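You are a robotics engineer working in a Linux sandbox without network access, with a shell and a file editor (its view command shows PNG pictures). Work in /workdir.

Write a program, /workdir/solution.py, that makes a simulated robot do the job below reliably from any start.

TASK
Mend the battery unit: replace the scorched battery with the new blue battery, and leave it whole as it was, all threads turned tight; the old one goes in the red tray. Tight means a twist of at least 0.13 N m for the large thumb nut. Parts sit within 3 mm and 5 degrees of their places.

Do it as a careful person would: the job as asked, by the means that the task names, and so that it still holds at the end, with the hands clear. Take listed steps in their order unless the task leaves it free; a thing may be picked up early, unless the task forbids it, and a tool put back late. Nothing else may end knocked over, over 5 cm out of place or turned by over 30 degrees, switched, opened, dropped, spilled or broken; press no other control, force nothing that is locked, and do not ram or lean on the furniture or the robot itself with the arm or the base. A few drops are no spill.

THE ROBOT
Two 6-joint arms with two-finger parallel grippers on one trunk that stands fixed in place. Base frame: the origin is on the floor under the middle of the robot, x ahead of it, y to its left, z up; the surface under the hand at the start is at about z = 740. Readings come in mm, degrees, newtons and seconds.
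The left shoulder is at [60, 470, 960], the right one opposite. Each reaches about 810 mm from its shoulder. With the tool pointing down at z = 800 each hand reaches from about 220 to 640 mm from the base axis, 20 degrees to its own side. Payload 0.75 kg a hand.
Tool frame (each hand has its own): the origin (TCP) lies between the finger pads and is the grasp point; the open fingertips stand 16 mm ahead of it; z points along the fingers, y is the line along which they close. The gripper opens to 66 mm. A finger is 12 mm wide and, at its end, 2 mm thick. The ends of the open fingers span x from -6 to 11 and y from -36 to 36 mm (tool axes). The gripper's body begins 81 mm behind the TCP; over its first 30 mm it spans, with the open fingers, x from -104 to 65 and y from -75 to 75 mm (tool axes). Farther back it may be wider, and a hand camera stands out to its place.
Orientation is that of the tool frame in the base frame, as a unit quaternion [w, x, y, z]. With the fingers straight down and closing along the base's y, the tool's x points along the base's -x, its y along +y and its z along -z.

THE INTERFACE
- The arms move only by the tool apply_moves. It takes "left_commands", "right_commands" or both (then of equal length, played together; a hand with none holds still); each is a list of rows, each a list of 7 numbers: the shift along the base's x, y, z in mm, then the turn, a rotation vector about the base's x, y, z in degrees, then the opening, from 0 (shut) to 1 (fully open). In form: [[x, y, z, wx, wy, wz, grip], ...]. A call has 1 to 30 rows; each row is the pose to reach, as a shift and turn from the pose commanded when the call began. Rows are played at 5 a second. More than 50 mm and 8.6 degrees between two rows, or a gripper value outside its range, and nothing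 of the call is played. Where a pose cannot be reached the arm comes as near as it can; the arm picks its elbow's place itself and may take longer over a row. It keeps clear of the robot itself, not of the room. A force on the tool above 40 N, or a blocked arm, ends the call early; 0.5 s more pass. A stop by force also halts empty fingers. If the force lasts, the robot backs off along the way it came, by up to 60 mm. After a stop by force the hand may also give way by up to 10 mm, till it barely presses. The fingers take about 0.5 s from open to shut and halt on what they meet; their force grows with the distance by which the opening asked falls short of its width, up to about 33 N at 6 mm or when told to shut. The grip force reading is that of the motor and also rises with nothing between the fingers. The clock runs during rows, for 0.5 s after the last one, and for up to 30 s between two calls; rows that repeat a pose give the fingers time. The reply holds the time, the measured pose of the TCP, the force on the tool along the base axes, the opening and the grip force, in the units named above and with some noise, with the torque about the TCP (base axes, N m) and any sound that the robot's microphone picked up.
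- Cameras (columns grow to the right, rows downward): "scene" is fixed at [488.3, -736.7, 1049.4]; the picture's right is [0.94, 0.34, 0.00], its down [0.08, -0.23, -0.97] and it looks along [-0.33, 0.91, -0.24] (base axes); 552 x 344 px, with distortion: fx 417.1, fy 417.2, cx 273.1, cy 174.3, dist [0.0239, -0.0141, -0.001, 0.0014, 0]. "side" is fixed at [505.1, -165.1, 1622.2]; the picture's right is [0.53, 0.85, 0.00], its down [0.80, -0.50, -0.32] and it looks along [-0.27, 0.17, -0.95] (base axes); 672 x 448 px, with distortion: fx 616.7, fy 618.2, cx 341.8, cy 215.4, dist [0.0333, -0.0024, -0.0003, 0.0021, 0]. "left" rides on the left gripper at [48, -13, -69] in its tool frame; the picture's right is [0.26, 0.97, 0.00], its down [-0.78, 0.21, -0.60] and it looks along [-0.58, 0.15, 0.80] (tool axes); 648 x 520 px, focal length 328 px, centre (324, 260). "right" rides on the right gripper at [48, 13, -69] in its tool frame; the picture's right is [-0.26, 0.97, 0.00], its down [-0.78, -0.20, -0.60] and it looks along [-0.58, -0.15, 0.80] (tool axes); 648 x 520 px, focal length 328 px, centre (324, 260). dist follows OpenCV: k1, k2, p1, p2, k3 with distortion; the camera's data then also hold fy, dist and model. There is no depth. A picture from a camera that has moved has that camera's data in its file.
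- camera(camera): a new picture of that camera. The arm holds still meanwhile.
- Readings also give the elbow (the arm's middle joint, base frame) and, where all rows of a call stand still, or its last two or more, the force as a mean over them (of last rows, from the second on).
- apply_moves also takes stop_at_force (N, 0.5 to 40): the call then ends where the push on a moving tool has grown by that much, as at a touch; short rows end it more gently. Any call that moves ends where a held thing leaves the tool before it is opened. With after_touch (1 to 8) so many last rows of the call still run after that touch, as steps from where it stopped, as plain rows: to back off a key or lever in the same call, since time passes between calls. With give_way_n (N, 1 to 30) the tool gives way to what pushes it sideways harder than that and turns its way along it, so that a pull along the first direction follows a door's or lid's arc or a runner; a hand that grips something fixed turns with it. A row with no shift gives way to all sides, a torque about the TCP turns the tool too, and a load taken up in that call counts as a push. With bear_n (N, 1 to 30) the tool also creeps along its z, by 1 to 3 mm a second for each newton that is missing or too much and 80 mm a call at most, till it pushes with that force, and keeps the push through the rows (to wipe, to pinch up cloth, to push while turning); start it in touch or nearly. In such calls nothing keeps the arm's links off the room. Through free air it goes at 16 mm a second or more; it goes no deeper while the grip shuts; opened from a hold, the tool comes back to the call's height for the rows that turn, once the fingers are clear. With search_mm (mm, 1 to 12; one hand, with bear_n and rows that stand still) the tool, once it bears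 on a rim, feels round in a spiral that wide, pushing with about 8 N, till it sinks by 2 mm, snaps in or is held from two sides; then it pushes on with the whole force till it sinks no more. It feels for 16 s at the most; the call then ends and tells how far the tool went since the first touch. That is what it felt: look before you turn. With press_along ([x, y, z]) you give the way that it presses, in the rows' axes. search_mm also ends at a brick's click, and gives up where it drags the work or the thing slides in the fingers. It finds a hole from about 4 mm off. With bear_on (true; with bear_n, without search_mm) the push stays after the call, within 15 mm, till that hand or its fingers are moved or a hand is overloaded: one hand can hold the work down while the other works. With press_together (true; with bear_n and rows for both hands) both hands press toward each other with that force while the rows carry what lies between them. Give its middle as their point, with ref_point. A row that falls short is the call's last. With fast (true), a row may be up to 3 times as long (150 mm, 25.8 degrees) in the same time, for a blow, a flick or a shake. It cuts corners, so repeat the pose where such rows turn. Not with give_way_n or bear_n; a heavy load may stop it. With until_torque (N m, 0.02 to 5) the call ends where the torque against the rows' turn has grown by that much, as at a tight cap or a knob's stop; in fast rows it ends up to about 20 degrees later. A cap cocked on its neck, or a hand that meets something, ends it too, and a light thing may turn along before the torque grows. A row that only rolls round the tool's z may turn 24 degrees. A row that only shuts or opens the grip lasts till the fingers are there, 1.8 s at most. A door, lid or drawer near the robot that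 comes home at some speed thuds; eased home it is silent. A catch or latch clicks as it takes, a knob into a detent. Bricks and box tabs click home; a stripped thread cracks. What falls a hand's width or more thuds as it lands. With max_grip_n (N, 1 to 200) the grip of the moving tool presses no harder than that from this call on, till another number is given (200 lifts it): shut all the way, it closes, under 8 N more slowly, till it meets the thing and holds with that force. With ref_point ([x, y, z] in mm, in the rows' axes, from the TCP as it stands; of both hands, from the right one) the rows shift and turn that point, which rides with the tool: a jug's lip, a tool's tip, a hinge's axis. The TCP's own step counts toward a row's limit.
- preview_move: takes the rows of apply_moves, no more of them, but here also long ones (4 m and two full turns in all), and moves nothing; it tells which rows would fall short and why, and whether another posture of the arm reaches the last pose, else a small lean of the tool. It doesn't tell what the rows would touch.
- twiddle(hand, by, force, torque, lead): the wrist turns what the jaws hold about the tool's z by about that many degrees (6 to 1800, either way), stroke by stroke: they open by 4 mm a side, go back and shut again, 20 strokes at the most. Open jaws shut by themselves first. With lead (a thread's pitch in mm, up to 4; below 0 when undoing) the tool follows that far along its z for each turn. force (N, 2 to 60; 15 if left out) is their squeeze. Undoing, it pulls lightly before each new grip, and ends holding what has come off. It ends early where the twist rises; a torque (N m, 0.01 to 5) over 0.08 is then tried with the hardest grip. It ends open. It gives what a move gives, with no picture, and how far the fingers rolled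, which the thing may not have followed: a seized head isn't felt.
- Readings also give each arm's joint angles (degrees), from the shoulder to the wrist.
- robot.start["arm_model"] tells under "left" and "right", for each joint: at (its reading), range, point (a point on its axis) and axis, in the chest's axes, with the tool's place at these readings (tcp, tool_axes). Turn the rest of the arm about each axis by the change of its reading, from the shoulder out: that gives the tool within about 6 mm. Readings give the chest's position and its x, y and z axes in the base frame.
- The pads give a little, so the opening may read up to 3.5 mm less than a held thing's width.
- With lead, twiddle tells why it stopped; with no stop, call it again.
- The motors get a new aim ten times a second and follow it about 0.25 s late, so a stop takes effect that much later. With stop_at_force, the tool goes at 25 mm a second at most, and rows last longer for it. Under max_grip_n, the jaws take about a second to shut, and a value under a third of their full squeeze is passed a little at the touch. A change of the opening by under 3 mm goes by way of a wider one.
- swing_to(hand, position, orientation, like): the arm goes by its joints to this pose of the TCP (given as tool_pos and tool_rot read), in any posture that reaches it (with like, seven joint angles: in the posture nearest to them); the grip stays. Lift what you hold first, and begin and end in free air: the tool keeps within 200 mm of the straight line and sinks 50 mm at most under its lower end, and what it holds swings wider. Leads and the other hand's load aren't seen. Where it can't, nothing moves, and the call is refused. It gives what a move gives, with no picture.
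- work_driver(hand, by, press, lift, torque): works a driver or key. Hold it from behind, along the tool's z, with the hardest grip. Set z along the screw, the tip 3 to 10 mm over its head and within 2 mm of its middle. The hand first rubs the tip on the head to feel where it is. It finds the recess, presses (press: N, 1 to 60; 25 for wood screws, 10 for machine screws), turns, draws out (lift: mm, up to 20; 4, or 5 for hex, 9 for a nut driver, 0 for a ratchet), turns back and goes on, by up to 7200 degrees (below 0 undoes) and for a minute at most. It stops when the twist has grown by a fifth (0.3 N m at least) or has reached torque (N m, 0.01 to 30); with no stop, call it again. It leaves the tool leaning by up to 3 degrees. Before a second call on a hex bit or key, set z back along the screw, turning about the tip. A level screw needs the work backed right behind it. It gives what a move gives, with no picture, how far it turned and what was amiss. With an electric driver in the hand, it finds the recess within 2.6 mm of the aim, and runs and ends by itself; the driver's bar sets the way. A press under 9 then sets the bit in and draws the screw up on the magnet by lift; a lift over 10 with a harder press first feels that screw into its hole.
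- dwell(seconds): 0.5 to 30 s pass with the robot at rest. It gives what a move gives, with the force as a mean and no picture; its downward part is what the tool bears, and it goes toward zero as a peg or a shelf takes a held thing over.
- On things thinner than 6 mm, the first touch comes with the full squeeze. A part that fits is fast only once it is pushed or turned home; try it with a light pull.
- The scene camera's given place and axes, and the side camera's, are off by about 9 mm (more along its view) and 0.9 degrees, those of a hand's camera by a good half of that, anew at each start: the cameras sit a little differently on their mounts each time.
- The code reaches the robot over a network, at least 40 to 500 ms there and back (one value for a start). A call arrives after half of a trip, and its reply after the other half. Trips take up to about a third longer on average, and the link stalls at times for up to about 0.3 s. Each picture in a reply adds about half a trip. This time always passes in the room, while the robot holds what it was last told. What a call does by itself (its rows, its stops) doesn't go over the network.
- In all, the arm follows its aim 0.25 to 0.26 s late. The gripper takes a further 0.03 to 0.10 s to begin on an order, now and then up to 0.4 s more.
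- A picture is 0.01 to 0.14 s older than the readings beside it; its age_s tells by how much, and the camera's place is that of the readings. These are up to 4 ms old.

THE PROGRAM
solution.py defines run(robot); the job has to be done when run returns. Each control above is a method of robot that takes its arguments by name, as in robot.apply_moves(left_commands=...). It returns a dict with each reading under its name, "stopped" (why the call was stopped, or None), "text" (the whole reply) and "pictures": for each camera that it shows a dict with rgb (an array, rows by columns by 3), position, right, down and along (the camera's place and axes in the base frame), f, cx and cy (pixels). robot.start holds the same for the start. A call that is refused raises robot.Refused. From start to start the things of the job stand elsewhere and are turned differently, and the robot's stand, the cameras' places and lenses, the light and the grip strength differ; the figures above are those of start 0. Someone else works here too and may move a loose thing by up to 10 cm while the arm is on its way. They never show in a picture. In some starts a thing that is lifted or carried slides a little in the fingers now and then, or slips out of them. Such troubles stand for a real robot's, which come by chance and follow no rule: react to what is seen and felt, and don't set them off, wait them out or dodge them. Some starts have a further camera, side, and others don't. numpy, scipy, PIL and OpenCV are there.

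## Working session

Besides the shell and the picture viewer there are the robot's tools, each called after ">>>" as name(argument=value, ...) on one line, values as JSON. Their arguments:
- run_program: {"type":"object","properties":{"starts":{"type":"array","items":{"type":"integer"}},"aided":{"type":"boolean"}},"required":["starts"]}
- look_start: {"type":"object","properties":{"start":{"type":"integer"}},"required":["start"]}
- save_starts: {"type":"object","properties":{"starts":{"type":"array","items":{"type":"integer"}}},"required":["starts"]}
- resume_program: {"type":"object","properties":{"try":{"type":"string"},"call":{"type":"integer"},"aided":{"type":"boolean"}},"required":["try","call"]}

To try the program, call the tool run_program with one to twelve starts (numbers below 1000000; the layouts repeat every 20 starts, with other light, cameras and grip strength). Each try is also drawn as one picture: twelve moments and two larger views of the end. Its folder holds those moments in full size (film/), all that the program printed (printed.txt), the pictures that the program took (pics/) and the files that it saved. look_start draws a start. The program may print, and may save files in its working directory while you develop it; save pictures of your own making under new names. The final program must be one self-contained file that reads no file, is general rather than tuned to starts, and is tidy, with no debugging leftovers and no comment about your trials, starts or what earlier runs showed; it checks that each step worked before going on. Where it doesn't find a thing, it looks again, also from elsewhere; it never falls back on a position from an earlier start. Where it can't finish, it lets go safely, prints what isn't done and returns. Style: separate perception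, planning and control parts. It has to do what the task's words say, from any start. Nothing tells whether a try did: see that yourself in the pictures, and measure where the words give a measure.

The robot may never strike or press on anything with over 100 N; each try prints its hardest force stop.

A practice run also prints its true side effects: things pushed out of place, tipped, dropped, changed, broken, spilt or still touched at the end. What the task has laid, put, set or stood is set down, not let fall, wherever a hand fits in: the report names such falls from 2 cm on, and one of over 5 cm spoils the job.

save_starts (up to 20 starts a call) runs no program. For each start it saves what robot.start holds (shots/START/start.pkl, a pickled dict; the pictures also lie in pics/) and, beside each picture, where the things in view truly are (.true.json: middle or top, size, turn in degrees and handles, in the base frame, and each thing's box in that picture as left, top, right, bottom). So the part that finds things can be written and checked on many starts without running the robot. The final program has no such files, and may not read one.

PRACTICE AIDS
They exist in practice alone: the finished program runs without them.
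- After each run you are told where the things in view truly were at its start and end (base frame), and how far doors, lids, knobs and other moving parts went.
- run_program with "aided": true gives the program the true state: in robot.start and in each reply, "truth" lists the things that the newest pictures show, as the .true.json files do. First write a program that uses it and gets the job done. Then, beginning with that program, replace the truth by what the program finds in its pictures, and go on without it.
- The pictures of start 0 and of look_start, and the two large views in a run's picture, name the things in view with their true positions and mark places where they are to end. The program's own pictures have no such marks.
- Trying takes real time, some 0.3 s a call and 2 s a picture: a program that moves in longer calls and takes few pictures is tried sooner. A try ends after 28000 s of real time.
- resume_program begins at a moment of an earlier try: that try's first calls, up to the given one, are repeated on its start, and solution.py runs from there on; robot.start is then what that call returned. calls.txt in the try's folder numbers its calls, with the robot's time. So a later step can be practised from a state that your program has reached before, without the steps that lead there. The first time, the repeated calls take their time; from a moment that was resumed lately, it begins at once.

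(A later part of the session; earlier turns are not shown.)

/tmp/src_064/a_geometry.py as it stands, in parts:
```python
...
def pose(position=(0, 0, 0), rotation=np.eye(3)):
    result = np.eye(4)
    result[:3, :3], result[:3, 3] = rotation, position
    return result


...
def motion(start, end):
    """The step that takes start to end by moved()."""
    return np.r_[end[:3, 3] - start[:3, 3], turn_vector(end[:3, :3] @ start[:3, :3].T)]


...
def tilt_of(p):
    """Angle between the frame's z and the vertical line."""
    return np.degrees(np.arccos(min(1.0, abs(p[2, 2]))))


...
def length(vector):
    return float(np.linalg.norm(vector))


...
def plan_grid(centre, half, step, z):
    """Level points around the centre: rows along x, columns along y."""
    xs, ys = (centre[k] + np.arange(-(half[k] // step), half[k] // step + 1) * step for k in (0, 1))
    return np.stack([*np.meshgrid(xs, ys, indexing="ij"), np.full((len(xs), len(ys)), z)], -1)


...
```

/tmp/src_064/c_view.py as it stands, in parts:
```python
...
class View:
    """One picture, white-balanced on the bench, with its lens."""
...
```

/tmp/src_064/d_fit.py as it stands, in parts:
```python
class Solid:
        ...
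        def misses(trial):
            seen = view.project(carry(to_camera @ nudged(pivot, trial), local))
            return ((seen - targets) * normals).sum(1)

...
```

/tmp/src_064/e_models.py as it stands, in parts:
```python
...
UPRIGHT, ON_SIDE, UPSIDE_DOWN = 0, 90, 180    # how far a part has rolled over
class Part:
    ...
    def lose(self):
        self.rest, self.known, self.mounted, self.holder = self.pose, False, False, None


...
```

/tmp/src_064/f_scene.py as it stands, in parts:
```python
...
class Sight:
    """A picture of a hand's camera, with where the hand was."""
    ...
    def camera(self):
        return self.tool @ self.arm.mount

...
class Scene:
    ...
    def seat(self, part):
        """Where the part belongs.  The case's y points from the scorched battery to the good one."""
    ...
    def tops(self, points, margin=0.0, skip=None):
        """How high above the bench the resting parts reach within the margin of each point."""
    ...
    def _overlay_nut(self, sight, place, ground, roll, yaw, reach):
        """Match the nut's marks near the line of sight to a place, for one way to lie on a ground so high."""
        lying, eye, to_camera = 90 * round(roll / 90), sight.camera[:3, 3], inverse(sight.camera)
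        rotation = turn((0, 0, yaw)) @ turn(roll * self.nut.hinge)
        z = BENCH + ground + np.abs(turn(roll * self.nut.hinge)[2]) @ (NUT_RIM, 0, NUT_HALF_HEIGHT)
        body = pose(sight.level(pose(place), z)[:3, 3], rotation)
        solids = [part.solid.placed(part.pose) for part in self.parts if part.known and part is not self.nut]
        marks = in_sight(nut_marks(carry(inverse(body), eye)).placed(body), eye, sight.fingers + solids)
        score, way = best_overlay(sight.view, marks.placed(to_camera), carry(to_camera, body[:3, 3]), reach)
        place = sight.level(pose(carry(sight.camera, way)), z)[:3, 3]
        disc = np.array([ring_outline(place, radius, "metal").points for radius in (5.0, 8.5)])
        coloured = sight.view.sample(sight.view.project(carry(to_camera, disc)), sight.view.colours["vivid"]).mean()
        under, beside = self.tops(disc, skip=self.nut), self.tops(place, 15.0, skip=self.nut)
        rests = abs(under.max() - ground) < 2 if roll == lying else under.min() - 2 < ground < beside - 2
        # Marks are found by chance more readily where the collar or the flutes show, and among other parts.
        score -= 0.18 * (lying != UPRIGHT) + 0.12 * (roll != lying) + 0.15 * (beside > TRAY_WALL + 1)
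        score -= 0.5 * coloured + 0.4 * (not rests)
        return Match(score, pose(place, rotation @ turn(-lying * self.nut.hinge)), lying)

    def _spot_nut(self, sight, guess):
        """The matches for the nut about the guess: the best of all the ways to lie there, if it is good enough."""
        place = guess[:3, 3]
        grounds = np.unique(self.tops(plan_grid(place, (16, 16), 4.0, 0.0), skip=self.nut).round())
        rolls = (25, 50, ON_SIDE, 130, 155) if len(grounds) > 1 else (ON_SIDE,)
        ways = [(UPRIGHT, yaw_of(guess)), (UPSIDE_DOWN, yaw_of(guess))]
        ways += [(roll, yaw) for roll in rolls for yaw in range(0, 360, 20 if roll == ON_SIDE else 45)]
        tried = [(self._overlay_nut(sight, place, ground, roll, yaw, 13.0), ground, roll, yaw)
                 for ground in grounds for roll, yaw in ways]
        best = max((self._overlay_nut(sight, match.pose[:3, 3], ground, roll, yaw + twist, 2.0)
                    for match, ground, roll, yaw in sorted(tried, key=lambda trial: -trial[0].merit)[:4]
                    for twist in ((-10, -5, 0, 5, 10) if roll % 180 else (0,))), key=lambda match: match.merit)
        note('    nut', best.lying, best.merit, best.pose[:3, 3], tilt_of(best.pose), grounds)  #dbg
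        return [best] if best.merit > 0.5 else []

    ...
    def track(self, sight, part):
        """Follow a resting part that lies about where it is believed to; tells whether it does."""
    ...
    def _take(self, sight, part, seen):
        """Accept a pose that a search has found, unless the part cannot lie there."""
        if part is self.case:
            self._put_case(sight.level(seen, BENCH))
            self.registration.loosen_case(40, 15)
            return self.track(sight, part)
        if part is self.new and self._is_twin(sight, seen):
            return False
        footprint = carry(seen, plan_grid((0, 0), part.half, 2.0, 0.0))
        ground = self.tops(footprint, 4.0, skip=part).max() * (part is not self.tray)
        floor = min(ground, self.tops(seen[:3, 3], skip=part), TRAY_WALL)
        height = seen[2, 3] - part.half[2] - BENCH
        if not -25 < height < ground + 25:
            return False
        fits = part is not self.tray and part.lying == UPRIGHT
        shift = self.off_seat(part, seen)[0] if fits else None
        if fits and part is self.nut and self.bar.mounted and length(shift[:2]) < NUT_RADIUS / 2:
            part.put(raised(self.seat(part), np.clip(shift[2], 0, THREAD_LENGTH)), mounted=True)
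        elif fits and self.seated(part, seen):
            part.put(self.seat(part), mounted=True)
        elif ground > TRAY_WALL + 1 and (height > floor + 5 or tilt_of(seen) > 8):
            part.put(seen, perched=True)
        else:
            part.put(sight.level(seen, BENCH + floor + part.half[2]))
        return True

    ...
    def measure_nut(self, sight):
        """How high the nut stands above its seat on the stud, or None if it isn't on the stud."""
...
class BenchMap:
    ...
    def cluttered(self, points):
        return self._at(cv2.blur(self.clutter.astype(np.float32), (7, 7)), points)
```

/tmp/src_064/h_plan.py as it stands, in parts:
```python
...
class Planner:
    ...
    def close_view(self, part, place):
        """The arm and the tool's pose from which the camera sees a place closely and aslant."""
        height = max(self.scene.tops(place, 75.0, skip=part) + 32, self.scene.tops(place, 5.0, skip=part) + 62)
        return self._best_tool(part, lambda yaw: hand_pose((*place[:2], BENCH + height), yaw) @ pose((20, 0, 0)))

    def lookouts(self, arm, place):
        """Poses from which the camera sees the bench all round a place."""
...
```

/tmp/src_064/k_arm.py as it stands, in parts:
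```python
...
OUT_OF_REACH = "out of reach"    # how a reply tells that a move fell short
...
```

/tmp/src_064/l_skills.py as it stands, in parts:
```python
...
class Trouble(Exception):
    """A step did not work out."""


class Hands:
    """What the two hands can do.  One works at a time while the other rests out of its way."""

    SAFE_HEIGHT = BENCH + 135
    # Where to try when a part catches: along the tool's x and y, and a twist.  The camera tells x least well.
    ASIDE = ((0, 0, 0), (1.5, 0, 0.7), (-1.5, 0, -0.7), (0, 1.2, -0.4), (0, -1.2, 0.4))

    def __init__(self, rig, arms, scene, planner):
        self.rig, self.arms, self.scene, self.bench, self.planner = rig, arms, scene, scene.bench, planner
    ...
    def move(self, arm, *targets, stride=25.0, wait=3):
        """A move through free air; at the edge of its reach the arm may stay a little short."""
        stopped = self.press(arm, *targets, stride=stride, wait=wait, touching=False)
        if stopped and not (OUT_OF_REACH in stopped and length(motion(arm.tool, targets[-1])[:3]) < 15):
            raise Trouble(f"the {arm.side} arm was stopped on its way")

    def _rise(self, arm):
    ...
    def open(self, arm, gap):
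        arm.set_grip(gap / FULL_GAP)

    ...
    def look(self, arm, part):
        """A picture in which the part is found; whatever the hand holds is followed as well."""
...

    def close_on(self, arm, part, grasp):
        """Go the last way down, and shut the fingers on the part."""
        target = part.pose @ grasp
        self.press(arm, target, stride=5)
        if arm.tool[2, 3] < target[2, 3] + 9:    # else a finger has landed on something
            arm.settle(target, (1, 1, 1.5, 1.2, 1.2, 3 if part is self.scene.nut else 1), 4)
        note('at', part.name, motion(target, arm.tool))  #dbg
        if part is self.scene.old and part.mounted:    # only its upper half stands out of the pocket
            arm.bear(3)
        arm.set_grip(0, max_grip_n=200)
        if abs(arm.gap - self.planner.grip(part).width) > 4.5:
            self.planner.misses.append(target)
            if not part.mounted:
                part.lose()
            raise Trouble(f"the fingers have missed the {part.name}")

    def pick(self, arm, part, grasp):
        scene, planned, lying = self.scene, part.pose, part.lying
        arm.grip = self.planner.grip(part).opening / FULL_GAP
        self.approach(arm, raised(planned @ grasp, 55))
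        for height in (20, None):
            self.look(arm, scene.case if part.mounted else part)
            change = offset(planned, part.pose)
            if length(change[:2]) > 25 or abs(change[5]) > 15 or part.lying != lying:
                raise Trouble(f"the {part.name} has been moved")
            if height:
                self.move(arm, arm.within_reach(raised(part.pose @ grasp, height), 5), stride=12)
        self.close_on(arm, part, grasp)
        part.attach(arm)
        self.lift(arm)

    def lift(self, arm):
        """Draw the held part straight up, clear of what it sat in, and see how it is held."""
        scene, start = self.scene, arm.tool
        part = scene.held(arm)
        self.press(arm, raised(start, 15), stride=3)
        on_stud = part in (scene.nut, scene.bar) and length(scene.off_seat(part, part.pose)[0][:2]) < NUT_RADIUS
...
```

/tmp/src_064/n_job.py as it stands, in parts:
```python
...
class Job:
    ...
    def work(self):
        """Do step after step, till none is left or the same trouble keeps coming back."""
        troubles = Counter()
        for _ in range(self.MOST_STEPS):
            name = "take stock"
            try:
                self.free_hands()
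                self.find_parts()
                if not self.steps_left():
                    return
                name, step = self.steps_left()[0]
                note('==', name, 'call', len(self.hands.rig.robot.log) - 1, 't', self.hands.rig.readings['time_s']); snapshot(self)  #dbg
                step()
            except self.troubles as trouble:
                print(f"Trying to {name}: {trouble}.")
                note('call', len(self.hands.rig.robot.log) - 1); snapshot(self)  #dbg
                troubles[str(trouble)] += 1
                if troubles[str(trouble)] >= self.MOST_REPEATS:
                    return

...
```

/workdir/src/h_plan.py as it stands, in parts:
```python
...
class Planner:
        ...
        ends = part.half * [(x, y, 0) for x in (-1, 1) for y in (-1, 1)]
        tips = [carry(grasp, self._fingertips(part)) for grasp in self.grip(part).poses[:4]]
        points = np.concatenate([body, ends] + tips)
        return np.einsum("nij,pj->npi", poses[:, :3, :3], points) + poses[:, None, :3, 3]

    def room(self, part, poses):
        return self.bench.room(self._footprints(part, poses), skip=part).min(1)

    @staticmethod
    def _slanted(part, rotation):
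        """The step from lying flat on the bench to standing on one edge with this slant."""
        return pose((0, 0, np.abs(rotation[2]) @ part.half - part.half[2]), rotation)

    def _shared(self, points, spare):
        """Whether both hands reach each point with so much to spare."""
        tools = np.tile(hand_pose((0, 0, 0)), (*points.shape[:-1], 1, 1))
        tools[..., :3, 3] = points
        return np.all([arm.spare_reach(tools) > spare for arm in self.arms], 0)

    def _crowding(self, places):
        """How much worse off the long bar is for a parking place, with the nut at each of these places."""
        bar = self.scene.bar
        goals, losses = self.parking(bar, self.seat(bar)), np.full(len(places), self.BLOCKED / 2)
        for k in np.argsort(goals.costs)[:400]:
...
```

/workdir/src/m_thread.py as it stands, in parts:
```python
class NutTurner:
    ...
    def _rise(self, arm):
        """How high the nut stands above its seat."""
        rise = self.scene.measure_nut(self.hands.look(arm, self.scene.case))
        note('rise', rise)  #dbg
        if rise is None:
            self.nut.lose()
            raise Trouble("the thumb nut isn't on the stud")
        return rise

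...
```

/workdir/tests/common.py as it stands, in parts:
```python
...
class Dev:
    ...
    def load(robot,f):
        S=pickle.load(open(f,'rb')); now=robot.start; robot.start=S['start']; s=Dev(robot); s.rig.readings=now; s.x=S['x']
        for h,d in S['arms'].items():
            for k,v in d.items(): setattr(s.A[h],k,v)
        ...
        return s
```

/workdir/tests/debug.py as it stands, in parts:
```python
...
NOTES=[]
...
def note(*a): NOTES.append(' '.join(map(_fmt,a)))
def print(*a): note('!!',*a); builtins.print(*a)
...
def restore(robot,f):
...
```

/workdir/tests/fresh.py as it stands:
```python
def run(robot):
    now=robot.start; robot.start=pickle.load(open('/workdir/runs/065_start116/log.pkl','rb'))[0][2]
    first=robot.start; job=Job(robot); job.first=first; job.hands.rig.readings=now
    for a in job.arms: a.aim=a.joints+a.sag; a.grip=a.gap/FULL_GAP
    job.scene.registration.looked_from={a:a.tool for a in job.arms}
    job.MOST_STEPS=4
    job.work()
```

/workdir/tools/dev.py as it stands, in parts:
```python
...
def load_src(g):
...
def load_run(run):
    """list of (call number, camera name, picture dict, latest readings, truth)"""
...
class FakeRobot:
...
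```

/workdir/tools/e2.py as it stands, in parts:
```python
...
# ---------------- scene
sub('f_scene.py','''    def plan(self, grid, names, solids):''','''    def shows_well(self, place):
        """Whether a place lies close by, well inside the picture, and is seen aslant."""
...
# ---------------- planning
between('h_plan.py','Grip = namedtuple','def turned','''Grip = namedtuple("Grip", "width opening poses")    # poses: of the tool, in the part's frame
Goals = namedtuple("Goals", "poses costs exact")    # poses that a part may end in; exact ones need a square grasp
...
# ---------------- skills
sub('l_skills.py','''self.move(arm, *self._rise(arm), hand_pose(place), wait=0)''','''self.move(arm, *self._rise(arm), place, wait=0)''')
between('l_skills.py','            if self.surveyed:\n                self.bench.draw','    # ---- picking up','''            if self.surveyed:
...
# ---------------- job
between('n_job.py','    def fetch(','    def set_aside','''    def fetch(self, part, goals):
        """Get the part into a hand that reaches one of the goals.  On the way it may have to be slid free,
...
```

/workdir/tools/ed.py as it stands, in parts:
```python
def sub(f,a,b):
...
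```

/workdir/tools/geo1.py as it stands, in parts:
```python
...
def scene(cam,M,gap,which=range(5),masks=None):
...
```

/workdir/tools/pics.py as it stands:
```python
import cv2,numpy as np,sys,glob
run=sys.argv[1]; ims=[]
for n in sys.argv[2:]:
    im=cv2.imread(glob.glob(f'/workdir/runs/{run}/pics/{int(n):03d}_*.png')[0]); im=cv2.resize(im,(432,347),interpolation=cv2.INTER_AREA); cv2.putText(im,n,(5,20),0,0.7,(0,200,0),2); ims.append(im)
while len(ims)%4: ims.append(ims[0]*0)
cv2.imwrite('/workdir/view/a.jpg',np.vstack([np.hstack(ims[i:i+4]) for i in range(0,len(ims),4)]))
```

View /workdir/view/a.jpg

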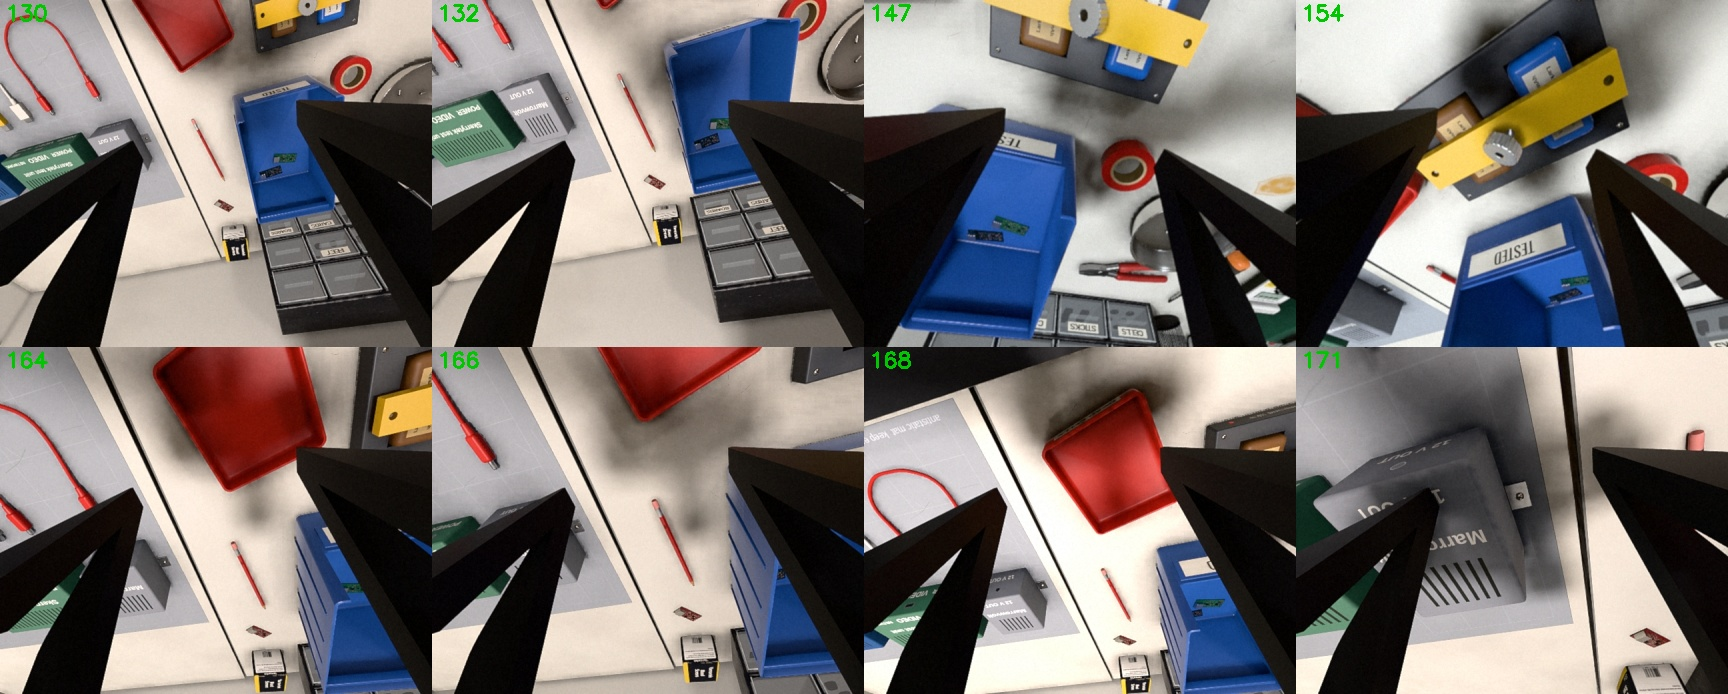

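View /workdir/view/b.jpg

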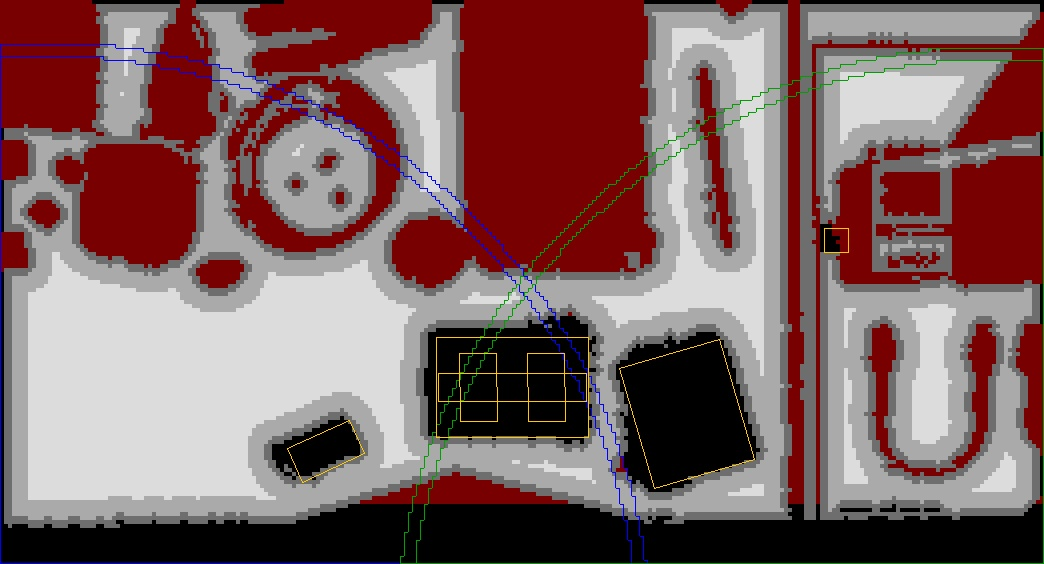

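```bash
cd /workdir/tools; cat > nutt.py <<'E'
from dev import *
g={}; load_src(g); exec(open('/workdir/tests/debug.py').read(),g)
globals().update({k:v for k,v in g.items() if not k.startswith('__')})
run='../runs/070_start116'
L,P=load_run(run)
R=FakeRobot(L[0][2])
S=pickle.load(open(run+'/snap_26.pkl','rb')); R.start=S['start']
job=restore(R,run+'/snap_26.pkl'); sc=job.scene; A={a.side:a for a in job.arms}
S2=pickle.load(open(run+'/snap_51.pkl','rb'))
A['right'].error=S2['arms'][1]['error']
for i,c,p,last,t in P:
    if i in (23,26,29,33,37,39,41,51):
        job.hands.rig.readings=last; s=Sight(View(p),A[c]); sc.track(s,sc.case)
        if i==51:
            NOTES.clear(); sc._spot_nut(s,pose((464,-312,746))); print(i,NOTES[-1],sc.bench.cluttered(np.array([464,-312,746.]))); continue
        best=[]
        for ground in (33,43):
          for roll in (15,25,35,45,55):
            for yaw in range(0,360,20):
                m=sc._overlay_nut(s,np.array([318,4,792.]),ground,roll,yaw,8.0); best.append((round(m.merit,2),ground,roll,yaw,m.pose[:3,3].round(1).tolist()))
        best.sort(reverse=True); print(i,p['file'][-12:],best[:3])
        NOTES.clear(); sc._spot_nut(s,sc.seat(sc.nut)); print('   now',NOTES[-1])
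E
python3 nutt.py; grep -n "def best_overlay" -A32 ../src/d_fit.py
```

```text
23 137_left.png [(np.float64(0.84), 43, 35, 280, [319.8, 4.8, 794.6]), (np.float64(0.82), 43, 35, 300, [318.5, 4.3, 794.6]), (np.float64(0.79), 43, 45, 300, [318.5, 4.7, 795.5])]
   now     nut 0 0.78 [318.17   3.17 793.38] 25.00 [24. 33. 43. 50.]
26 141_left.png [(np.float64(0.77), 43, 25, 20, [317.8, 0.2, 793.4]), (np.float64(0.77), 43, 15, 0, [318.2, 1.2, 791.8]), (np.float64(0.71), 43, 35, 320, [317.9, 3.1, 794.6])]
   now     nut 0 0.74 [318.73   3.31 793.38] 25.00 [24. 33. 43. 50.]
29 145_left.png [(np.float64(0.86), 43, 35, 280, [318.3, 5.3, 794.6]), (np.float64(0.77), 43, 35, 300, [317.1, 5.0, 794.6]), (np.float64(0.76), 43, 25, 280, [318.9, 4.8, 793.4])]
   now     nut 0 0.78 [318.35   4.7  793.38] 25.00 [24. 33. 43. 50.]
33 149_left.png [(np.float64(0.48), 43, 35, 280, [317.0, 4.7, 794.6]), (np.float64(0.43), 43, 45, 180, [320.4, 2.7, 795.5]), (np.float64(0.4), 43, 35, 160, [319.6, 1.8, 794.6])]
   now     nut 180 0.54 [318.85   4.94 793.38] 25.00 [24. 33. 43. 50.]
37 154_left.png [(np.float64(0.65), 43, 35, 280, [318.1, 6.3, 794.6]), (np.float64(0.46), 43, 35, 300, [317.2, 5.8, 794.6]), (np.float64(0.42), 43, 45, 280, [317.5, 7.2, 795.5])]
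   now     nut 0 0.36 [319.29   3.98 793.38] 25.00 [24. 33. 43. 50.]
39 157_left.png [(np.float64(0.14), 43, 45, 140, [319.9, 4.6, 795.5]), (np.float64(0.12), 43, 35, 280, [318.5, 8.4, 794.6]), (np.float64(0.11), 43, 25, 60, [318.8, 4.0, 793.4])]
   now     nut 0 0.20 [322.01  -0.56 789.  ] 0.00 [24. 33. 43. 50.]
41 159_left.png [(np.float64(0.38), 43, 35, 280, [318.9, 7.0, 794.6]), (np.float64(0.27), 43, 35, 300, [318.5, 6.4, 794.6]), (np.float64(0.23), 33, 35, 280, [322.5, 1.5, 784.6])]
   now     nut 0 0.17 [318.35   6.07 796.  ] 0.00 [24. 33. 43. 50.]
51     nut 0 0.60 [ 463.38 -312.1   746.  ] 0.00 [0.] 0.42857143
133:def best_overlay(view, outline, middle, reach):
134-    """Slide an outline, given in the camera's frame around a middle point, over the picture's grain.
135-    Returns the best score within the reach, and the direction in which the middle lies then."""
136-    scale, centre = view.focal[0] / max(middle[2], 20.0), view.project(middle)
137-    if len(outline) < 10:
138-        return 0.0, middle
139-    pixels, normals = image_normals(view, outline)
140-    x, y = normals.T
141-    one_way, either_way = np.c_[0 * normals, normals], np.c_[x * x - y * y, 2 * x * y, 0 * normals]
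142-    wanted = np.where(outline.tone.any(1)[:, None], one_way, either_way)
143-    cells = np.rint(pixels - centre).astype(int)
144-    size, reach = np.abs(cells).max(), int(reach * scale)
145-    kernel = np.zeros((2 * size + 1, 2 * size + 1, 4), np.float32)
146-    np.add.at(kernel, (cells[:, 1] + size, cells[:, 0] + size), wanted * outline.trust[:, None])
147-    around = np.stack(np.meshgrid(*2 * [np.arange(-size - reach, size + reach + 1)]), -1) + np.rint(centre)
148-    patch = view.sample(around, view.grain) * view.contains(around)[..., None]
149-    _, score, _, place = cv2.minMaxLoc(cv2.matchTemplate(patch, kernel, cv2.TM_CCORR))
150-    return score, view.rays(np.rint(centre) + place - reach)[0]
```

```bash
cd /workdir/tools; python3 - <<'E'
from ed import *
sub('f_scene.py','''        best = max((self._overlay_nut(sight, match.pose[:3, 3], ground, roll, yaw + twist, 2.0)
                    for match, ground, roll, yaw in sorted(tried, key=lambda trial: -trial[0].merit)[:4]
                    for twist in ((-10, -5, 0, 5, 10) if roll % 180 else (0,))), key=lambda match: match.merit)
''','''        best = max((self._overlay_nut(sight, match.pose[:3, 3], ground, roll + lean, yaw + twist, 3.0)
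                    for match, ground, roll, yaw in sorted(tried, key=lambda trial: -trial[0].merit)[:4]
                    for lean, twist in self._finer(roll)), key=lambda match: match.merit)
''')
sub('f_scene.py','''    def _spot_nut(self, sight, guess):''','''    @staticmethod
    def _finer(roll):
        """Small changes of roll and yaw that are worth trying for a nut that lies so."""
        if roll % 90:
            return [(lean, twist) for lean in (-10, 0, 10) for twist in (-20, -10, 0, 10, 20)]
        return [(0, twist) for twist in (-10, -5, 0, 5, 10) if roll == ON_SIDE or twist == 0]

    def _spot_nut(self, sight, guess):''')
sub('f_scene.py','''        score -= 0.5 * coloured + 0.4 * (not rests)
''','''        score -= 0.5 * (coloured + self.bench.cluttered(place)) + 0.4 * (not rests)
''')
sub('f_scene.py','''        fits = part is not self.tray and part.lying == UPRIGHT
''','''        fits = part is not self.tray and part.lying == UPRIGHT and tilt_of(seen) < 20
''')
sub('m_thread.py','''        rise = self.scene.measure_nut(self.hands.look(arm, self.scene.case))
        note('rise', rise)  #dbg
        if rise is None:
            self.nut.lose()
            raise Trouble("the thumb nut isn't on the stud")
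''','''        sight = self.hands.look(arm, self.scene.case)
        rise = self.scene.measure_nut(sight)
        note('rise', rise)  #dbg
        if rise is None:
            if not self.scene.track(sight, self.nut):
                self.nut.lose()
            raise Trouble("the thumb nut isn't upright on the stud")
''')
E
time python3 nutt.py | grep -v png
```

```text
   now     nut 0 0.91 [318.99   4.62 794.63] 35.00 [24. 33. 43. 50.]
   now     nut 0 0.78 [319.25   4.41 794.63] 35.00 [24. 33. 43. 50.]
   now     nut 0 0.89 [317.7    5.17 794.63] 35.00 [24. 33. 43. 50.]
   now     nut 180 0.49 [317.99   4.79 793.38] 25.00 [24. 33. 43. 50.]
   now     nut 0 0.40 [320.17   3.99 794.63] 35.00 [24. 33. 43. 50.]
   now     nut 0 0.20 [322.01  -0.56 789.  ] 0.00 [24. 33. 43. 50.]
   now     nut 0 0.17 [318.35   6.07 796.  ] 0.00 [24. 33. 43. 50.]
51     nut 0 0.39 [ 463.38 -312.1   746.  ] 0.00 [0.] 0.42857143
real	0m27.820s
user	0m27.837s
sys	0m0.104s
```

```bash
cd /workdir/tools; python3 - <<'E'
from ed import *
sub('f_scene.py','''        rolls = (25, 50, ON_SIDE, 130, 155) if len(grounds) > 1 else (ON_SIDE,)''','''        rolls = (28, 50, ON_SIDE, 130, 152) if len(grounds) > 1 else (ON_SIDE,)''')
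sub('f_scene.py','''range(0, 360, 20 if roll == ON_SIDE else 45)]''','''range(0, 360, 20 if roll == ON_SIDE else 30)]''')
sub('f_scene.py','''            return [(lean, twist) for lean in (-10, 0, 10) for twist in (-20, -10, 0, 10, 20)]''','''            return [(lean, twist) for lean in (-8, 0, 8) for twist in (-10, 0, 10)]''')
sub('f_scene.py','''key=lambda trial: -trial[0].merit)[:4]
''','''key=lambda trial: -trial[0].merit)[:6]
''')
E
time python3 nutt.py | grep -v png
```

```text
   now     nut 0 0.89 [319.03   4.62 794.73] 36.00 [24. 33. 43. 50.]
   now     nut 0 0.73 [318.88   4.27 794.73] 36.00 [24. 33. 43. 50.]
   now     nut 0 0.91 [317.66   5.17 794.73] 36.00 [24. 33. 43. 50.]
   now     nut 180 0.52 [317.65   4.77 793.79] 28.00 [24. 33. 43. 50.]
   now     nut 0 0.60 [317.41   6.19 794.73] 36.00 [24. 33. 43. 50.]
   now     nut 0 0.20 [322.01  -0.56 789.  ] 0.00 [24. 33. 43. 50.]
   now     nut 0 0.30 [323.1    1.9  784.73] 36.00 [24. 33. 43. 50.]
51     nut 0 0.39 [ 463.38 -312.1   746.  ] 0.00 [0.] 0.42857143
real	0m32.874s
user	0m32.954s
sys	0m0.076s
```

```bash
cd /workdir/tools; python3 - <<'E'
from ed import *
sub('h_plan.py','''        """The arm and the tool's pose from which the camera sees a place closely and aslant."""
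        height = max(self.scene.tops(place, 75.0, skip=part) + 32, self.scene.tops(place, 5.0, skip=part) + 62)
''','''        """The arm and the tool's pose from which the camera sees a place closely and aslant.
        Beside clutter, whose height isn't known, the hand stays higher."""
        height = max(self.scene.tops(place, 75.0, skip=part) + 32, self.scene.tops(place, 5.0, skip=part) + 62,
                     95.0 * (self.bench.cluttered(plan_grid(place, (45, 45), 9.0, 0.0)).max() > 0.8))
''')
sub('l_skills.py','''    """A step did not work out."""

''','''    """A step did not work out."""

    weight = 1    # how much it counts toward giving up


class Bump(Trouble):
    """A hand has run into something."""

    weight = 3

''')
sub('l_skills.py','''        if stopped and not (OUT_OF_REACH in stopped and length(motion(arm.tool, targets[-1])[:3]) < 15):
            raise Trouble(f"the {arm.side} arm was stopped on its way")
''','''        if stopped and OUT_OF_REACH not in stopped:
            raise Bump(f"the {arm.side} arm was stopped on its way")
        if stopped and length(motion(arm.tool, targets[-1])[:3]) > 15:
            raise Trouble(f"the {arm.side} arm doesn't reach so far")
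''')
sub('l_skills.py','''    def pick(self, arm, part, grasp):
        scene, planned, lying = self.scene, part.pose, part.lying
''','''    def _close_in(self, arm, part, grasp):
        """Bring the open fingers down over the part, with two looks on the way."""
        scene, planned, lying = self.scene, part.pose, part.lying
''')
sub('l_skills.py','''stride=12)
        self.close_on(arm, part, grasp)
''','''stride=12)

    def pick(self, arm, part, grasp):
        try:
            self._close_in(arm, part, grasp)
        except Bump:
            self._give_up_grasp(part, grasp)
            raise
        self.close_on(arm, part, grasp)
''')
sub('l_skills.py','''            self.planner.misses.append(target)
            if not part.mounted:
                part.lose()
            raise Trouble(f"the fingers have missed the {part.name}")
''','''            self._give_up_grasp(part, grasp)
            raise Trouble(f"the fingers have missed the {part.name}")
''')
sub('l_skills.py','''    def close_on(self, arm, part, grasp):''','''    def _give_up_grasp(self, part, grasp):
        """Next time take the part in another way, and look for it anew if it is loose."""
        self.planner.misses.append(part.pose @ grasp)
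        if not part.mounted:
            part.lose()

    def close_on(self, arm, part, grasp):''')
sub('n_job.py','''                troubles[str(trouble)] += 1
''','''                troubles[str(trouble)] += getattr(trouble, "weight", 1)
''')
E
cd ..; grep -n "stopped" src/k_arm.py | head -20; grep -h "^stopped" runs/0[4-6]*/notes.txt | cut -c1-110 | sed 's/[0-9.]\+/N/g' | sort | uniq -c | sort -rn | head -20; python3 tools/build.py tests/fresh.py
```

```text
164:        """Send joint aims as rows; returns why a call was stopped or fell short, or None."""
171:            stopped = reply["stopped"] or next((name for name in reply if OUT_OF_REACH in name), None)
173:            if stopped:
175:                return stopped
223:        """Move in straight lines; returns why the move was stopped, or None."""
226:        stopped = self._play(aims + aims[-1:] * wait)
227:        if not stopped:
232:        return stopped
     13 stopped right hand out of reach, approached as far as the arm can N
      9 stopped stopped in row N (right hand): the held thing left the tool; the commanded pose is now the measured o
      7 stopped stopped in row N (left hand): the held thing left the tool; the commanded pose is now the measured one
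      5 stopped stopped in row N (left hand): the held thing left the tool; the commanded pose is now the measured on
      5 stopped left hand out of reach, approached as far as the arm can N
      4 stopped stopped in row N (right hand): the held thing left the tool; the commanded pose is now the measured on
      1 stopped stopped in row N (right hand): the force on the tool passed its limit at N N (the readings are from a
      1 stopped stopped in row N (left hand): the force on the tool passed its limit at N N (the readings are from a
```

>>> resume_program(try="064_start116", call=83, aided=true)

```text
start 116: the program ran to its end; ended at 365 s after 85 calls; force stops 0; side effects: none; picture: runs/071_start116/film.png
truly, at the start (base frame, mm): blue battery middle [315.0, 44.0, 763.0], turned -90.0 degrees; blue battery middle [253.0, 198.0, 749.0], turned -156.0 degrees; yellow clamp bar middle [315.0, 10.0, 778.0], turned -90.0 degrees; large thumb nut middle [315.0, 10.0, 789.0], turned -90.0 degrees; scorched battery middle [315.0, -24.0, 763.0], turned -90.0 degrees; red tray top [287.0, -163.0, 744.0], turned -74.0 degrees; small screw middle [499.0, 179.0, 756.0], turned 70.0 degrees; small screw middle [511.0, 222.0, 756.0], turned -24.0 degrees; steel parts dish middle [520.0, 200.0, 761.0], turned -90.0 degrees; small screw middle [531.0, 190.0, 756.0], turned 23.0 degrees; insulating tape middle [445.0, 90.0, 749.0], turned -90.0 degrees; tester's TEST key middle [474.0, 357.0, 764.0], slid to -0.0 (shut 0.0, open 2.0); red tray middle [287.0, -163.0, 753.0], turned -74.0 degrees; cell tester's contact clip middle [465.0, 383.0, 770.0], turned to -0.0 degrees (shut 0.0, open 100.0); battery unit case middle [315.0,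 10.0, 765.0], turned -90.0 degrees; cell tester middle [495.0, 380.0, 754.0], turned -96.0 degrees
truly, at the end (base frame, mm): blue battery middle [315.0, 44.0, 763.0], turned -90.0 degrees; blue battery middle [253.0, 198.0, 749.0], turned -156.0 degrees; yellow clamp bar middle [327.0, 209.0, 745.0], turned -90.0 degrees; large thumb nut middle [378.0, 133.0, 746.0], turned 29.0 degrees; scorched battery middle [289.0, -160.0, 753.0], turned -89.0 degrees; red tray top [287.0, -163.0, 744.0], turned -74.0 degrees; red tray middle [287.0, -163.0, 753.0], turned -74.0 degrees; battery unit case middle [315.0, 10.0, 765.0], turned -90.0 degrees; red plug middle [351.0, -360.0, 746.0], turned -90.0 degrees; red lead middle [265.0, -410.0, 743.0]; pencil middle [535.0, -195.0, 744.0], turned 8.0 degrees; cell tester's contact clip middle [465.0, 383.0, 770.0], turned to -0.0 degrees (shut 0.0, open 100.0); tester's TEST key middle [474.0, 357.0, 764.0], slid to -0.0 (shut 0.0, open 2.0); parts bin middle [540.0, -50.0, 802.0], turned -90.0 degrees; insulating tape middle [445.0, 90.0, 749.0], turned -90.0 degrees; cell tester middle [495.0, 380.0, 754.0], turned -96.0 degrees
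truly, parts that move: tester's TEST key slides from 0 (shut) to 2 (open) mm: -0 at the start, -0 to -0 on the way, -0 at the end; cell tester's contact clip turns from 0 (shut) to 100 (open) degrees: -0 at the start, -0 to -0 on the way, -0 at the end
Trying to take off the thumb nut: the thumb nut isn't upright on the stud.
```

```bash
cd /workdir; grep -v "    fit" runs/071_start116/notes.txt | cut -c1-200 | sed -n 8,60p; grep -n "" runs/064_start115/calls.txt | sed -n 20,100p | awk '{printf "%s %s %s; ",$1,$2,$4}'; ls runs/064_start115/pics | grep png | head -34 | tr '\n' ' '
```

```text
== take off the thumb nut call 19 t 204.90
look left case call 23
look left case call 26
rise None
    nut 0 0.79 [319.72   3.57 793.79] 28.00 [24. 33. 43. 50.]
   identify thumb nut [(0, np.float64(0.79), [320.0, 4.0, 794.0])]
!! Trying to take off the thumb nut: the thumb nut isn't upright on the stud.
call 26
== take off the thumb nut call 26 t 225.80
look left thumb nut call 29
    nut 0 0.75 [318.62   5.34 794.73] 36.00 [24. 33. 43. 50.]
   identify thumb nut [(0, np.float64(0.75), [319.0, 5.0, 795.0])]
look left thumb nut call 31
    nut 0 0.83 [318.83   5.65 794.73] 36.00 [24. 33. 43. 50.]
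   identify thumb nut [(0, np.float64(0.83), [319.0, 6.0, 795.0])]
at thumb nut [-0.29  0.73 -0.7   0.16  0.24  0.01]
case rise 0.08
look left thumb nut call 37
    nut z -1.20
in hand [ 1.21 -0.15 12.47] [-30.2   -0.22] 22.40
park thumb nut [ 60. 130.   6.] -70.02 155.58
look left thumb nut call 39
    nut z -0.51
down thumb nut 2.57 1.61
look left thumb nut call 45
    nut 0 0.95 [380.92 134.93 746.  ] 0.00 [0.]
   identify thumb nut [(0, np.float64(0.95), [381.0, 135.0, 746.0])]
== take off the clamp bar call 45 t 280.30
look left case call 47
look left case call 49
at clamp bar [ 0.11  0.16 -1.3   0.15  0.19 -0.1 ]
case rise -0.03
look left clamp bar call 56
in hand [ 2.36 -0.1  11.3 ] [-0.24  0.74] 27.20
park clamp bar [ 10. 200.   5.] 0.02 84.29
look left clamp bar call 58
down clamp bar -0.58 -0.58
look left clamp bar call 64
== lay the scorched battery in the tray call 64 t 318.90
fetch scorched battery 0 right False 18 roll 118.00 tilt 0.00
look right case call 69
look right case call 71
at scorched battery [ 0.69  0.92  0.76 -0.08 -0.03  0.13]
look right scorched battery call 77
in hand [18.28 -0.11 17.15] [0.17 0.35] 36.00
look right red tray call 79
down scorched battery 0.00 -0.11
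look right scorched battery call 85
20:20 39.7 apply_moves; 21:21 39.9 camera; 22:22 42.4 apply_moves; 23:23 43.5 apply_moves; 24:24 43.6 camera; 25:25 46.0 apply_moves; 26:26 47.0 apply_moves; 27:27 48.2 apply_moves; 28:28 52.1 apply_moves; 29:29 53.2 apply_moves; 30:30 54.8 apply_moves; 31:31 58.7 apply_moves; 32:32 58.8 camera; 33:33 61.2 apply_moves; 34:34 62.3 apply_moves; 35:35 63.5 apply_moves; 36:36 67.4 apply_moves; 37:37 68.4 apply_moves; 38:38 70.1 apply_moves; 39:39 73.9 apply_moves; 40:40 74.0 camera; 41:41 76.7 apply_moves; 42:42 77.7 apply_moves; 43:43 79.0 apply_moves; 44:44 83.0 apply_moves; 45:45 84.0 apply_moves; 46:46 85.7 apply_moves; 47:47 89.5 apply_moves; 48:48 89.7 camera; 49:49 92.3 apply_moves; 50:50 93.3 apply_moves; 51:51 94.5 apply_moves; 52:52 98.6 apply_moves; 53:53 99.6 apply_moves; 54:54 101.3 apply_moves; 55:55 105.1 apply_moves; 56:56 105.2 camera; 57:57 107.7 apply_moves; 58:58 109.3 apply_moves; 59:59 110.9 apply_moves; 60:60 112.3 apply_moves; 61:61 116.3 apply_moves; 62:62 117.4 apply_moves; 63:63 119.0 apply_moves; 64:64 123.0 apply_moves; 65:65 123.2 camera; 66:66 125.7 apply_moves; 67:67 127.5 apply_moves; 68:68 128.5 apply_moves; 69:69 129.7 apply_moves; 70:70 133.8 apply_moves; 71:71 134.8 apply_moves; 72:72 136.4 apply_moves; 73:73 140.3 apply_moves; 74:74 140.4 camera; 75:75 142.9 apply_moves; 76:76 144.5 apply_moves; 77:77 146.1 apply_moves; 78:78 147.3 apply_moves; 79:79 151.2 apply_moves; 80:80 152.8 apply_moves; 81:81 154.1 apply_moves; 82:82 155.1 apply_moves; 83:83 156.7 apply_moves; 84:84 160.7 apply_moves; 85:85 160.8 camera; 86:86 163.4 apply_moves; 87:87 165.1 apply_moves; 88:88 166.6 apply_moves; 89:89 167.9 apply_moves; 90:90 169.9 apply_moves; 91:91 170.9 apply_moves; 92:92 176.6 apply_moves; 93:93 176.7 camera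; 94:94 179.5 apply_moves; 95:95 180.6 apply_moves; 96:96 180.7 camera; 97:97 183.2 apply_moves; 98:98 184.2 apply_moves; 99:99 185.5 apply_moves; 100:100 189.5 apply_moves; 000_left.png 000_right.png 000_scene.png 000_side.png 006_left.png 008_left.png 010_left.png 016_right.png 018_right.png 020_right.png 026_left.png 030_left.png 040_left.png 051_left.png 062_left.png 073_left.png 084_left.png 095_left.png 109_left.png 118_left.png 122_left.png 133_left.png 144_left.png 146_left.png 148_left.png 151_left.png 157_left.png 160_left.png 162_left.png 166_left.png 168_left.png 171_left.png 177_left.png 184_right.png 
```

```bash
cd /workdir; cat > solution.py <<'E'
import numpy as np
def run(robot):
    s=robot.start
    print(s.get('text','')[:700])
    r=robot.camera(camera='left')
    for x in r.get('truth',[]):
        if any(w in x['name'] for w in ('nut','case')): print({k:v for k,v in x.items() if k in('name','centre','yaw','tilt')})
E
python3 tools/pics.py 064_start115 73 84 95 109 118 122 133 144
```

```text
(no output)
```

>>> resume_program(try="064_start115", call=89, aided=true)

```text
start 115: the program ran to its end; ended at 168 s after 1 calls; force stops 0; side effects: bu nut is still touched; picture: runs/072_start115/film.png
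truly, at the start (base frame, mm): blue battery middle [315.0, 44.0, 763.0], turned -90.0 degrees; blue battery middle [344.0, 179.0, 749.0], turned -68.0 degrees; yellow clamp bar middle [315.0, 10.0, 778.0], turned -90.0 degrees; large thumb nut middle [315.0, 10.0, 789.0], turned -90.0 degrees; scorched battery middle [315.0, -24.0, 763.0], turned -90.0 degrees; red tray top [303.0, -174.0, 744.0], turned -97.0 degrees; red tray middle [303.0, -174.0, 753.0], turned -97.0 degrees; battery unit case middle [315.0, 10.0, 765.0], turned -90.0 degrees; parts bin middle [540.0, -50.0, 802.0], turned -90.0 degrees; insulating tape middle [445.0, 90.0, 749.0], turned -90.0 degrees; pencil middle [535.0, -195.0, 744.0], turned 8.0 degrees; small screw middle [499.0, 179.0, 756.0], turned 70.0 degrees; red plug middle [351.0, -360.0, 746.0], turned -90.0 degrees; steel parts dish middle [520.0, 200.0, 761.0], turned -90.0 degrees; tester's TEST key middle [475.0, 357.0, 764.0], slid to -0.0 (shut 0.0, open 2.0); cell tester's contact clip middle [465.0, 383.0, 770.0], turned to -0.0 degrees (shut 0.0, open 100.0)
truly, at the end (base frame, mm): blue battery middle [315.0, 44.0, 763.0], turned -90.0 degrees; blue battery middle [344.0, 179.0, 749.0], turned -68.0 degrees; yellow clamp bar middle [315.0, 10.0, 778.0], turned -90.0 degrees; large thumb nut middle [315.0, 10.0, 794.0], turned 21.0 degrees; scorched battery middle [315.0, -24.0, 763.0], turned -90.0 degrees; red tray top [303.0, -174.0, 744.0], turned -97.0 degrees; battery unit case middle [315.0, 10.0, 765.0], turned -90.0 degrees; insulating tape middle [445.0, 90.0, 749.0], turned -90.0 degrees; red tray middle [303.0, -174.0, 753.0], turned -97.0 degrees; parts bin middle [540.0, -50.0, 802.0], turned -90.0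 degrees; red plug middle [351.0, -360.0, 746.0], turned -90.0 degrees; red lead middle [265.0, -410.0, 743.0]; steel parts dish middle [520.0, 200.0, 761.0], turned -90.0 degrees; used adapter board middle [595.0, -35.0, 748.0], turned -104.0 degrees; red plug middle [351.0, -460.0, 746.0], turned -90.0 degrees; pencil middle [535.0, -195.0, 744.0], turned 8.0 degrees
truly, parts that move: tester's TEST key slides from 0 (shut) to 2 (open) mm: -0 at the start, -0 to -0 on the way, -0 at the end; cell tester's contact clip turns from 0 (shut) to 100 (open) degrees: -0 at the start, -0 to -0 on the way, -0 at the end
time_s: 167.9
left_tool_pos: [317.6, 16.2, 808.4]
left_tool_rot: [0.014, 0.932, -0.362, -0.031]
left_wrist_force: [-3.0, 5.2, -1.7]
left_mean force: [-2.76, 5.29, -1.66]
left_ft_torque: [-0.27, 0.07, 0.03]
left_finger_gap: 21.4
left_gripper_force: 26.4
left_joint angles: [59.1, 45.0, 0.0, 69.1, 3.8, 67.7, -164.8]
left_elbow: [191.0, 252.2, 1130.1]
right_tool_pos: [298.3, -330.4, 996.2]
right_tool_rot: [-0.005, 0.0, 1.0, -0.003]
right_wrist_force: [-1.2, 0.5, -0.6]
right_mean force: [0.17, 0.19, -0.16]
right_ft_torque: [-0.04, -0.01, 0.01]
right_finger_gap: 65.9
right_gripper_force: 0.0
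right_joint angles: [30.3, -13.7, 0.0, 117.1, 0.0, 77.3, 30.2]
right_elbow: [49.0, -477.0, 1265.8]
left joi
{'name': 'large thumb nut', 'centre': [315.0, 10.0, 794.0], 'yaw': 21.0, 'tilt': 0}
{'name': 'battery unit case', 'centre': [315.0, 10.0, 765.0], 'yaw': -90.0, 'tilt': 0}
```

>>> resume_program(try="064_start115", call=90, aided=true)

```text
start 115: the program ran to its end; ended at 170 s after 1 calls; force stops 0; side effects: none; picture: runs/073_start115/film.png
truly, at the start (base frame, mm): blue battery middle [315.0, 44.0, 763.0], turned -90.0 degrees; blue battery middle [344.0, 179.0, 749.0], turned -68.0 degrees; yellow clamp bar middle [315.0, 10.0, 778.0], turned -90.0 degrees; large thumb nut middle [315.0, 10.0, 789.0], turned -90.0 degrees; scorched battery middle [315.0, -24.0, 763.0], turned -90.0 degrees; red tray top [303.0, -174.0, 744.0], turned -97.0 degrees; red tray middle [303.0, -174.0, 753.0], turned -97.0 degrees; battery unit case middle [315.0, 10.0, 765.0], turned -90.0 degrees; parts bin middle [540.0, -50.0, 802.0], turned -90.0 degrees; insulating tape middle [445.0, 90.0, 749.0], turned -90.0 degrees; pencil middle [535.0, -195.0, 744.0], turned 8.0 degrees; small screw middle [499.0, 179.0, 756.0], turned 70.0 degrees; red plug middle [351.0, -360.0, 746.0], turned -90.0 degrees; steel parts dish middle [520.0, 200.0, 761.0], turned -90.0 degrees; tester's TEST key middle [475.0, 357.0, 764.0], slid to -0.0 (shut 0.0, open 2.0); cell tester's contact clip middle [465.0, 383.0, 770.0], turned to -0.0 degrees (shut 0.0, open 100.0)
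truly, at the end (base frame, mm): blue battery middle [309.0, 42.0, 763.0], turned -84.0 degrees; blue battery middle [344.0, 179.0, 749.0], turned -68.0 degrees; yellow clamp bar middle [312.0, 9.0, 778.0], turned -84.0 degrees; large thumb nut middle [312.0, 8.0, 794.0], turned -30.0 degrees; scorched battery middle [315.0, -25.0, 763.0], turned -84.0 degrees; red tray top [303.0, -174.0, 744.0], turned -97.0 degrees; battery unit case middle [312.0, 8.0, 765.0], turned -84.0 degrees; insulating tape middle [445.0, 90.0, 749.0], turned -90.0 degrees; red tray middle [303.0, -174.0, 753.0], turned -97.0 degrees; parts bin middle [540.0, -50.0, 802.0], turned -90.0 degrees; red plug middle [351.0, -360.0, 746.0], turned -90.0 degrees; red lead middle [265.0, -410.0, 743.0]; steel parts dish middle [520.0, 200.0, 761.0], turned -90.0 degrees; used adapter board middle [595.0, -35.0, 748.0], turned -104.0 degrees; red plug middle [351.0, -460.0, 746.0], turned -90.0 degrees; pencil middle [535.0, -195.0, 744.0], turned 8.0 degrees
truly, parts that move: tester's TEST key slides from 0 (shut) to 2 (open) mm: -0 at the start, -0 to -0 on the way, -0 at the end; cell tester's contact clip turns from 0 (shut) to 100 (open) degrees: -0 at the start, -0 to -0 on the way, -0 at the end
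time_s: 169.9
left_tool_pos: [329.3, 24.0, 808.3]
left_tool_rot: [-0.019, 0.8, 0.599, -0.025]
left_wrist_force: [2.1, -3.2, 0.0]
left_ft_torque: [-0.03, 0.04, 0.05]
left_finger_gap: 0.0
left_gripper_force: 22.5
left_joint angles: [57.7, 45.0, 0.0, 69.1, 3.3, 68.0, -50.0]
left_elbow: [196.0, 255.0, 1130.0]
right_tool_pos: [298.2, -330.4, 996.2]
right_tool_rot: [-0.005, 0.0, 1.0, -0.003]
right_wrist_force: [-0.1, -0.6, 0.8]
right_ft_torque: [-0.05, 0.02, -0.03]
right_finger_gap: 65.9
right_gripper_force: 0.0
right_joint angles: [30.3, -13.7, 0.0, 117.1, 0.0, 77.3, 30.2]
right_elbow: [49.1, -477.1, 1265.8]
left joints allow a turn about the tool's z of: [120.0, -220.0]
chest position: [0.0, 0.1
{'name': 'large thumb nut', 'centre': [312.0, 8.0, 794.0], 'yaw': -30.0, 'tilt': 0}
{'name': 'battery unit case', 'centre': [312.0, 8.0, 765.0], 'yaw': -84.0, 'tilt': 0}
```

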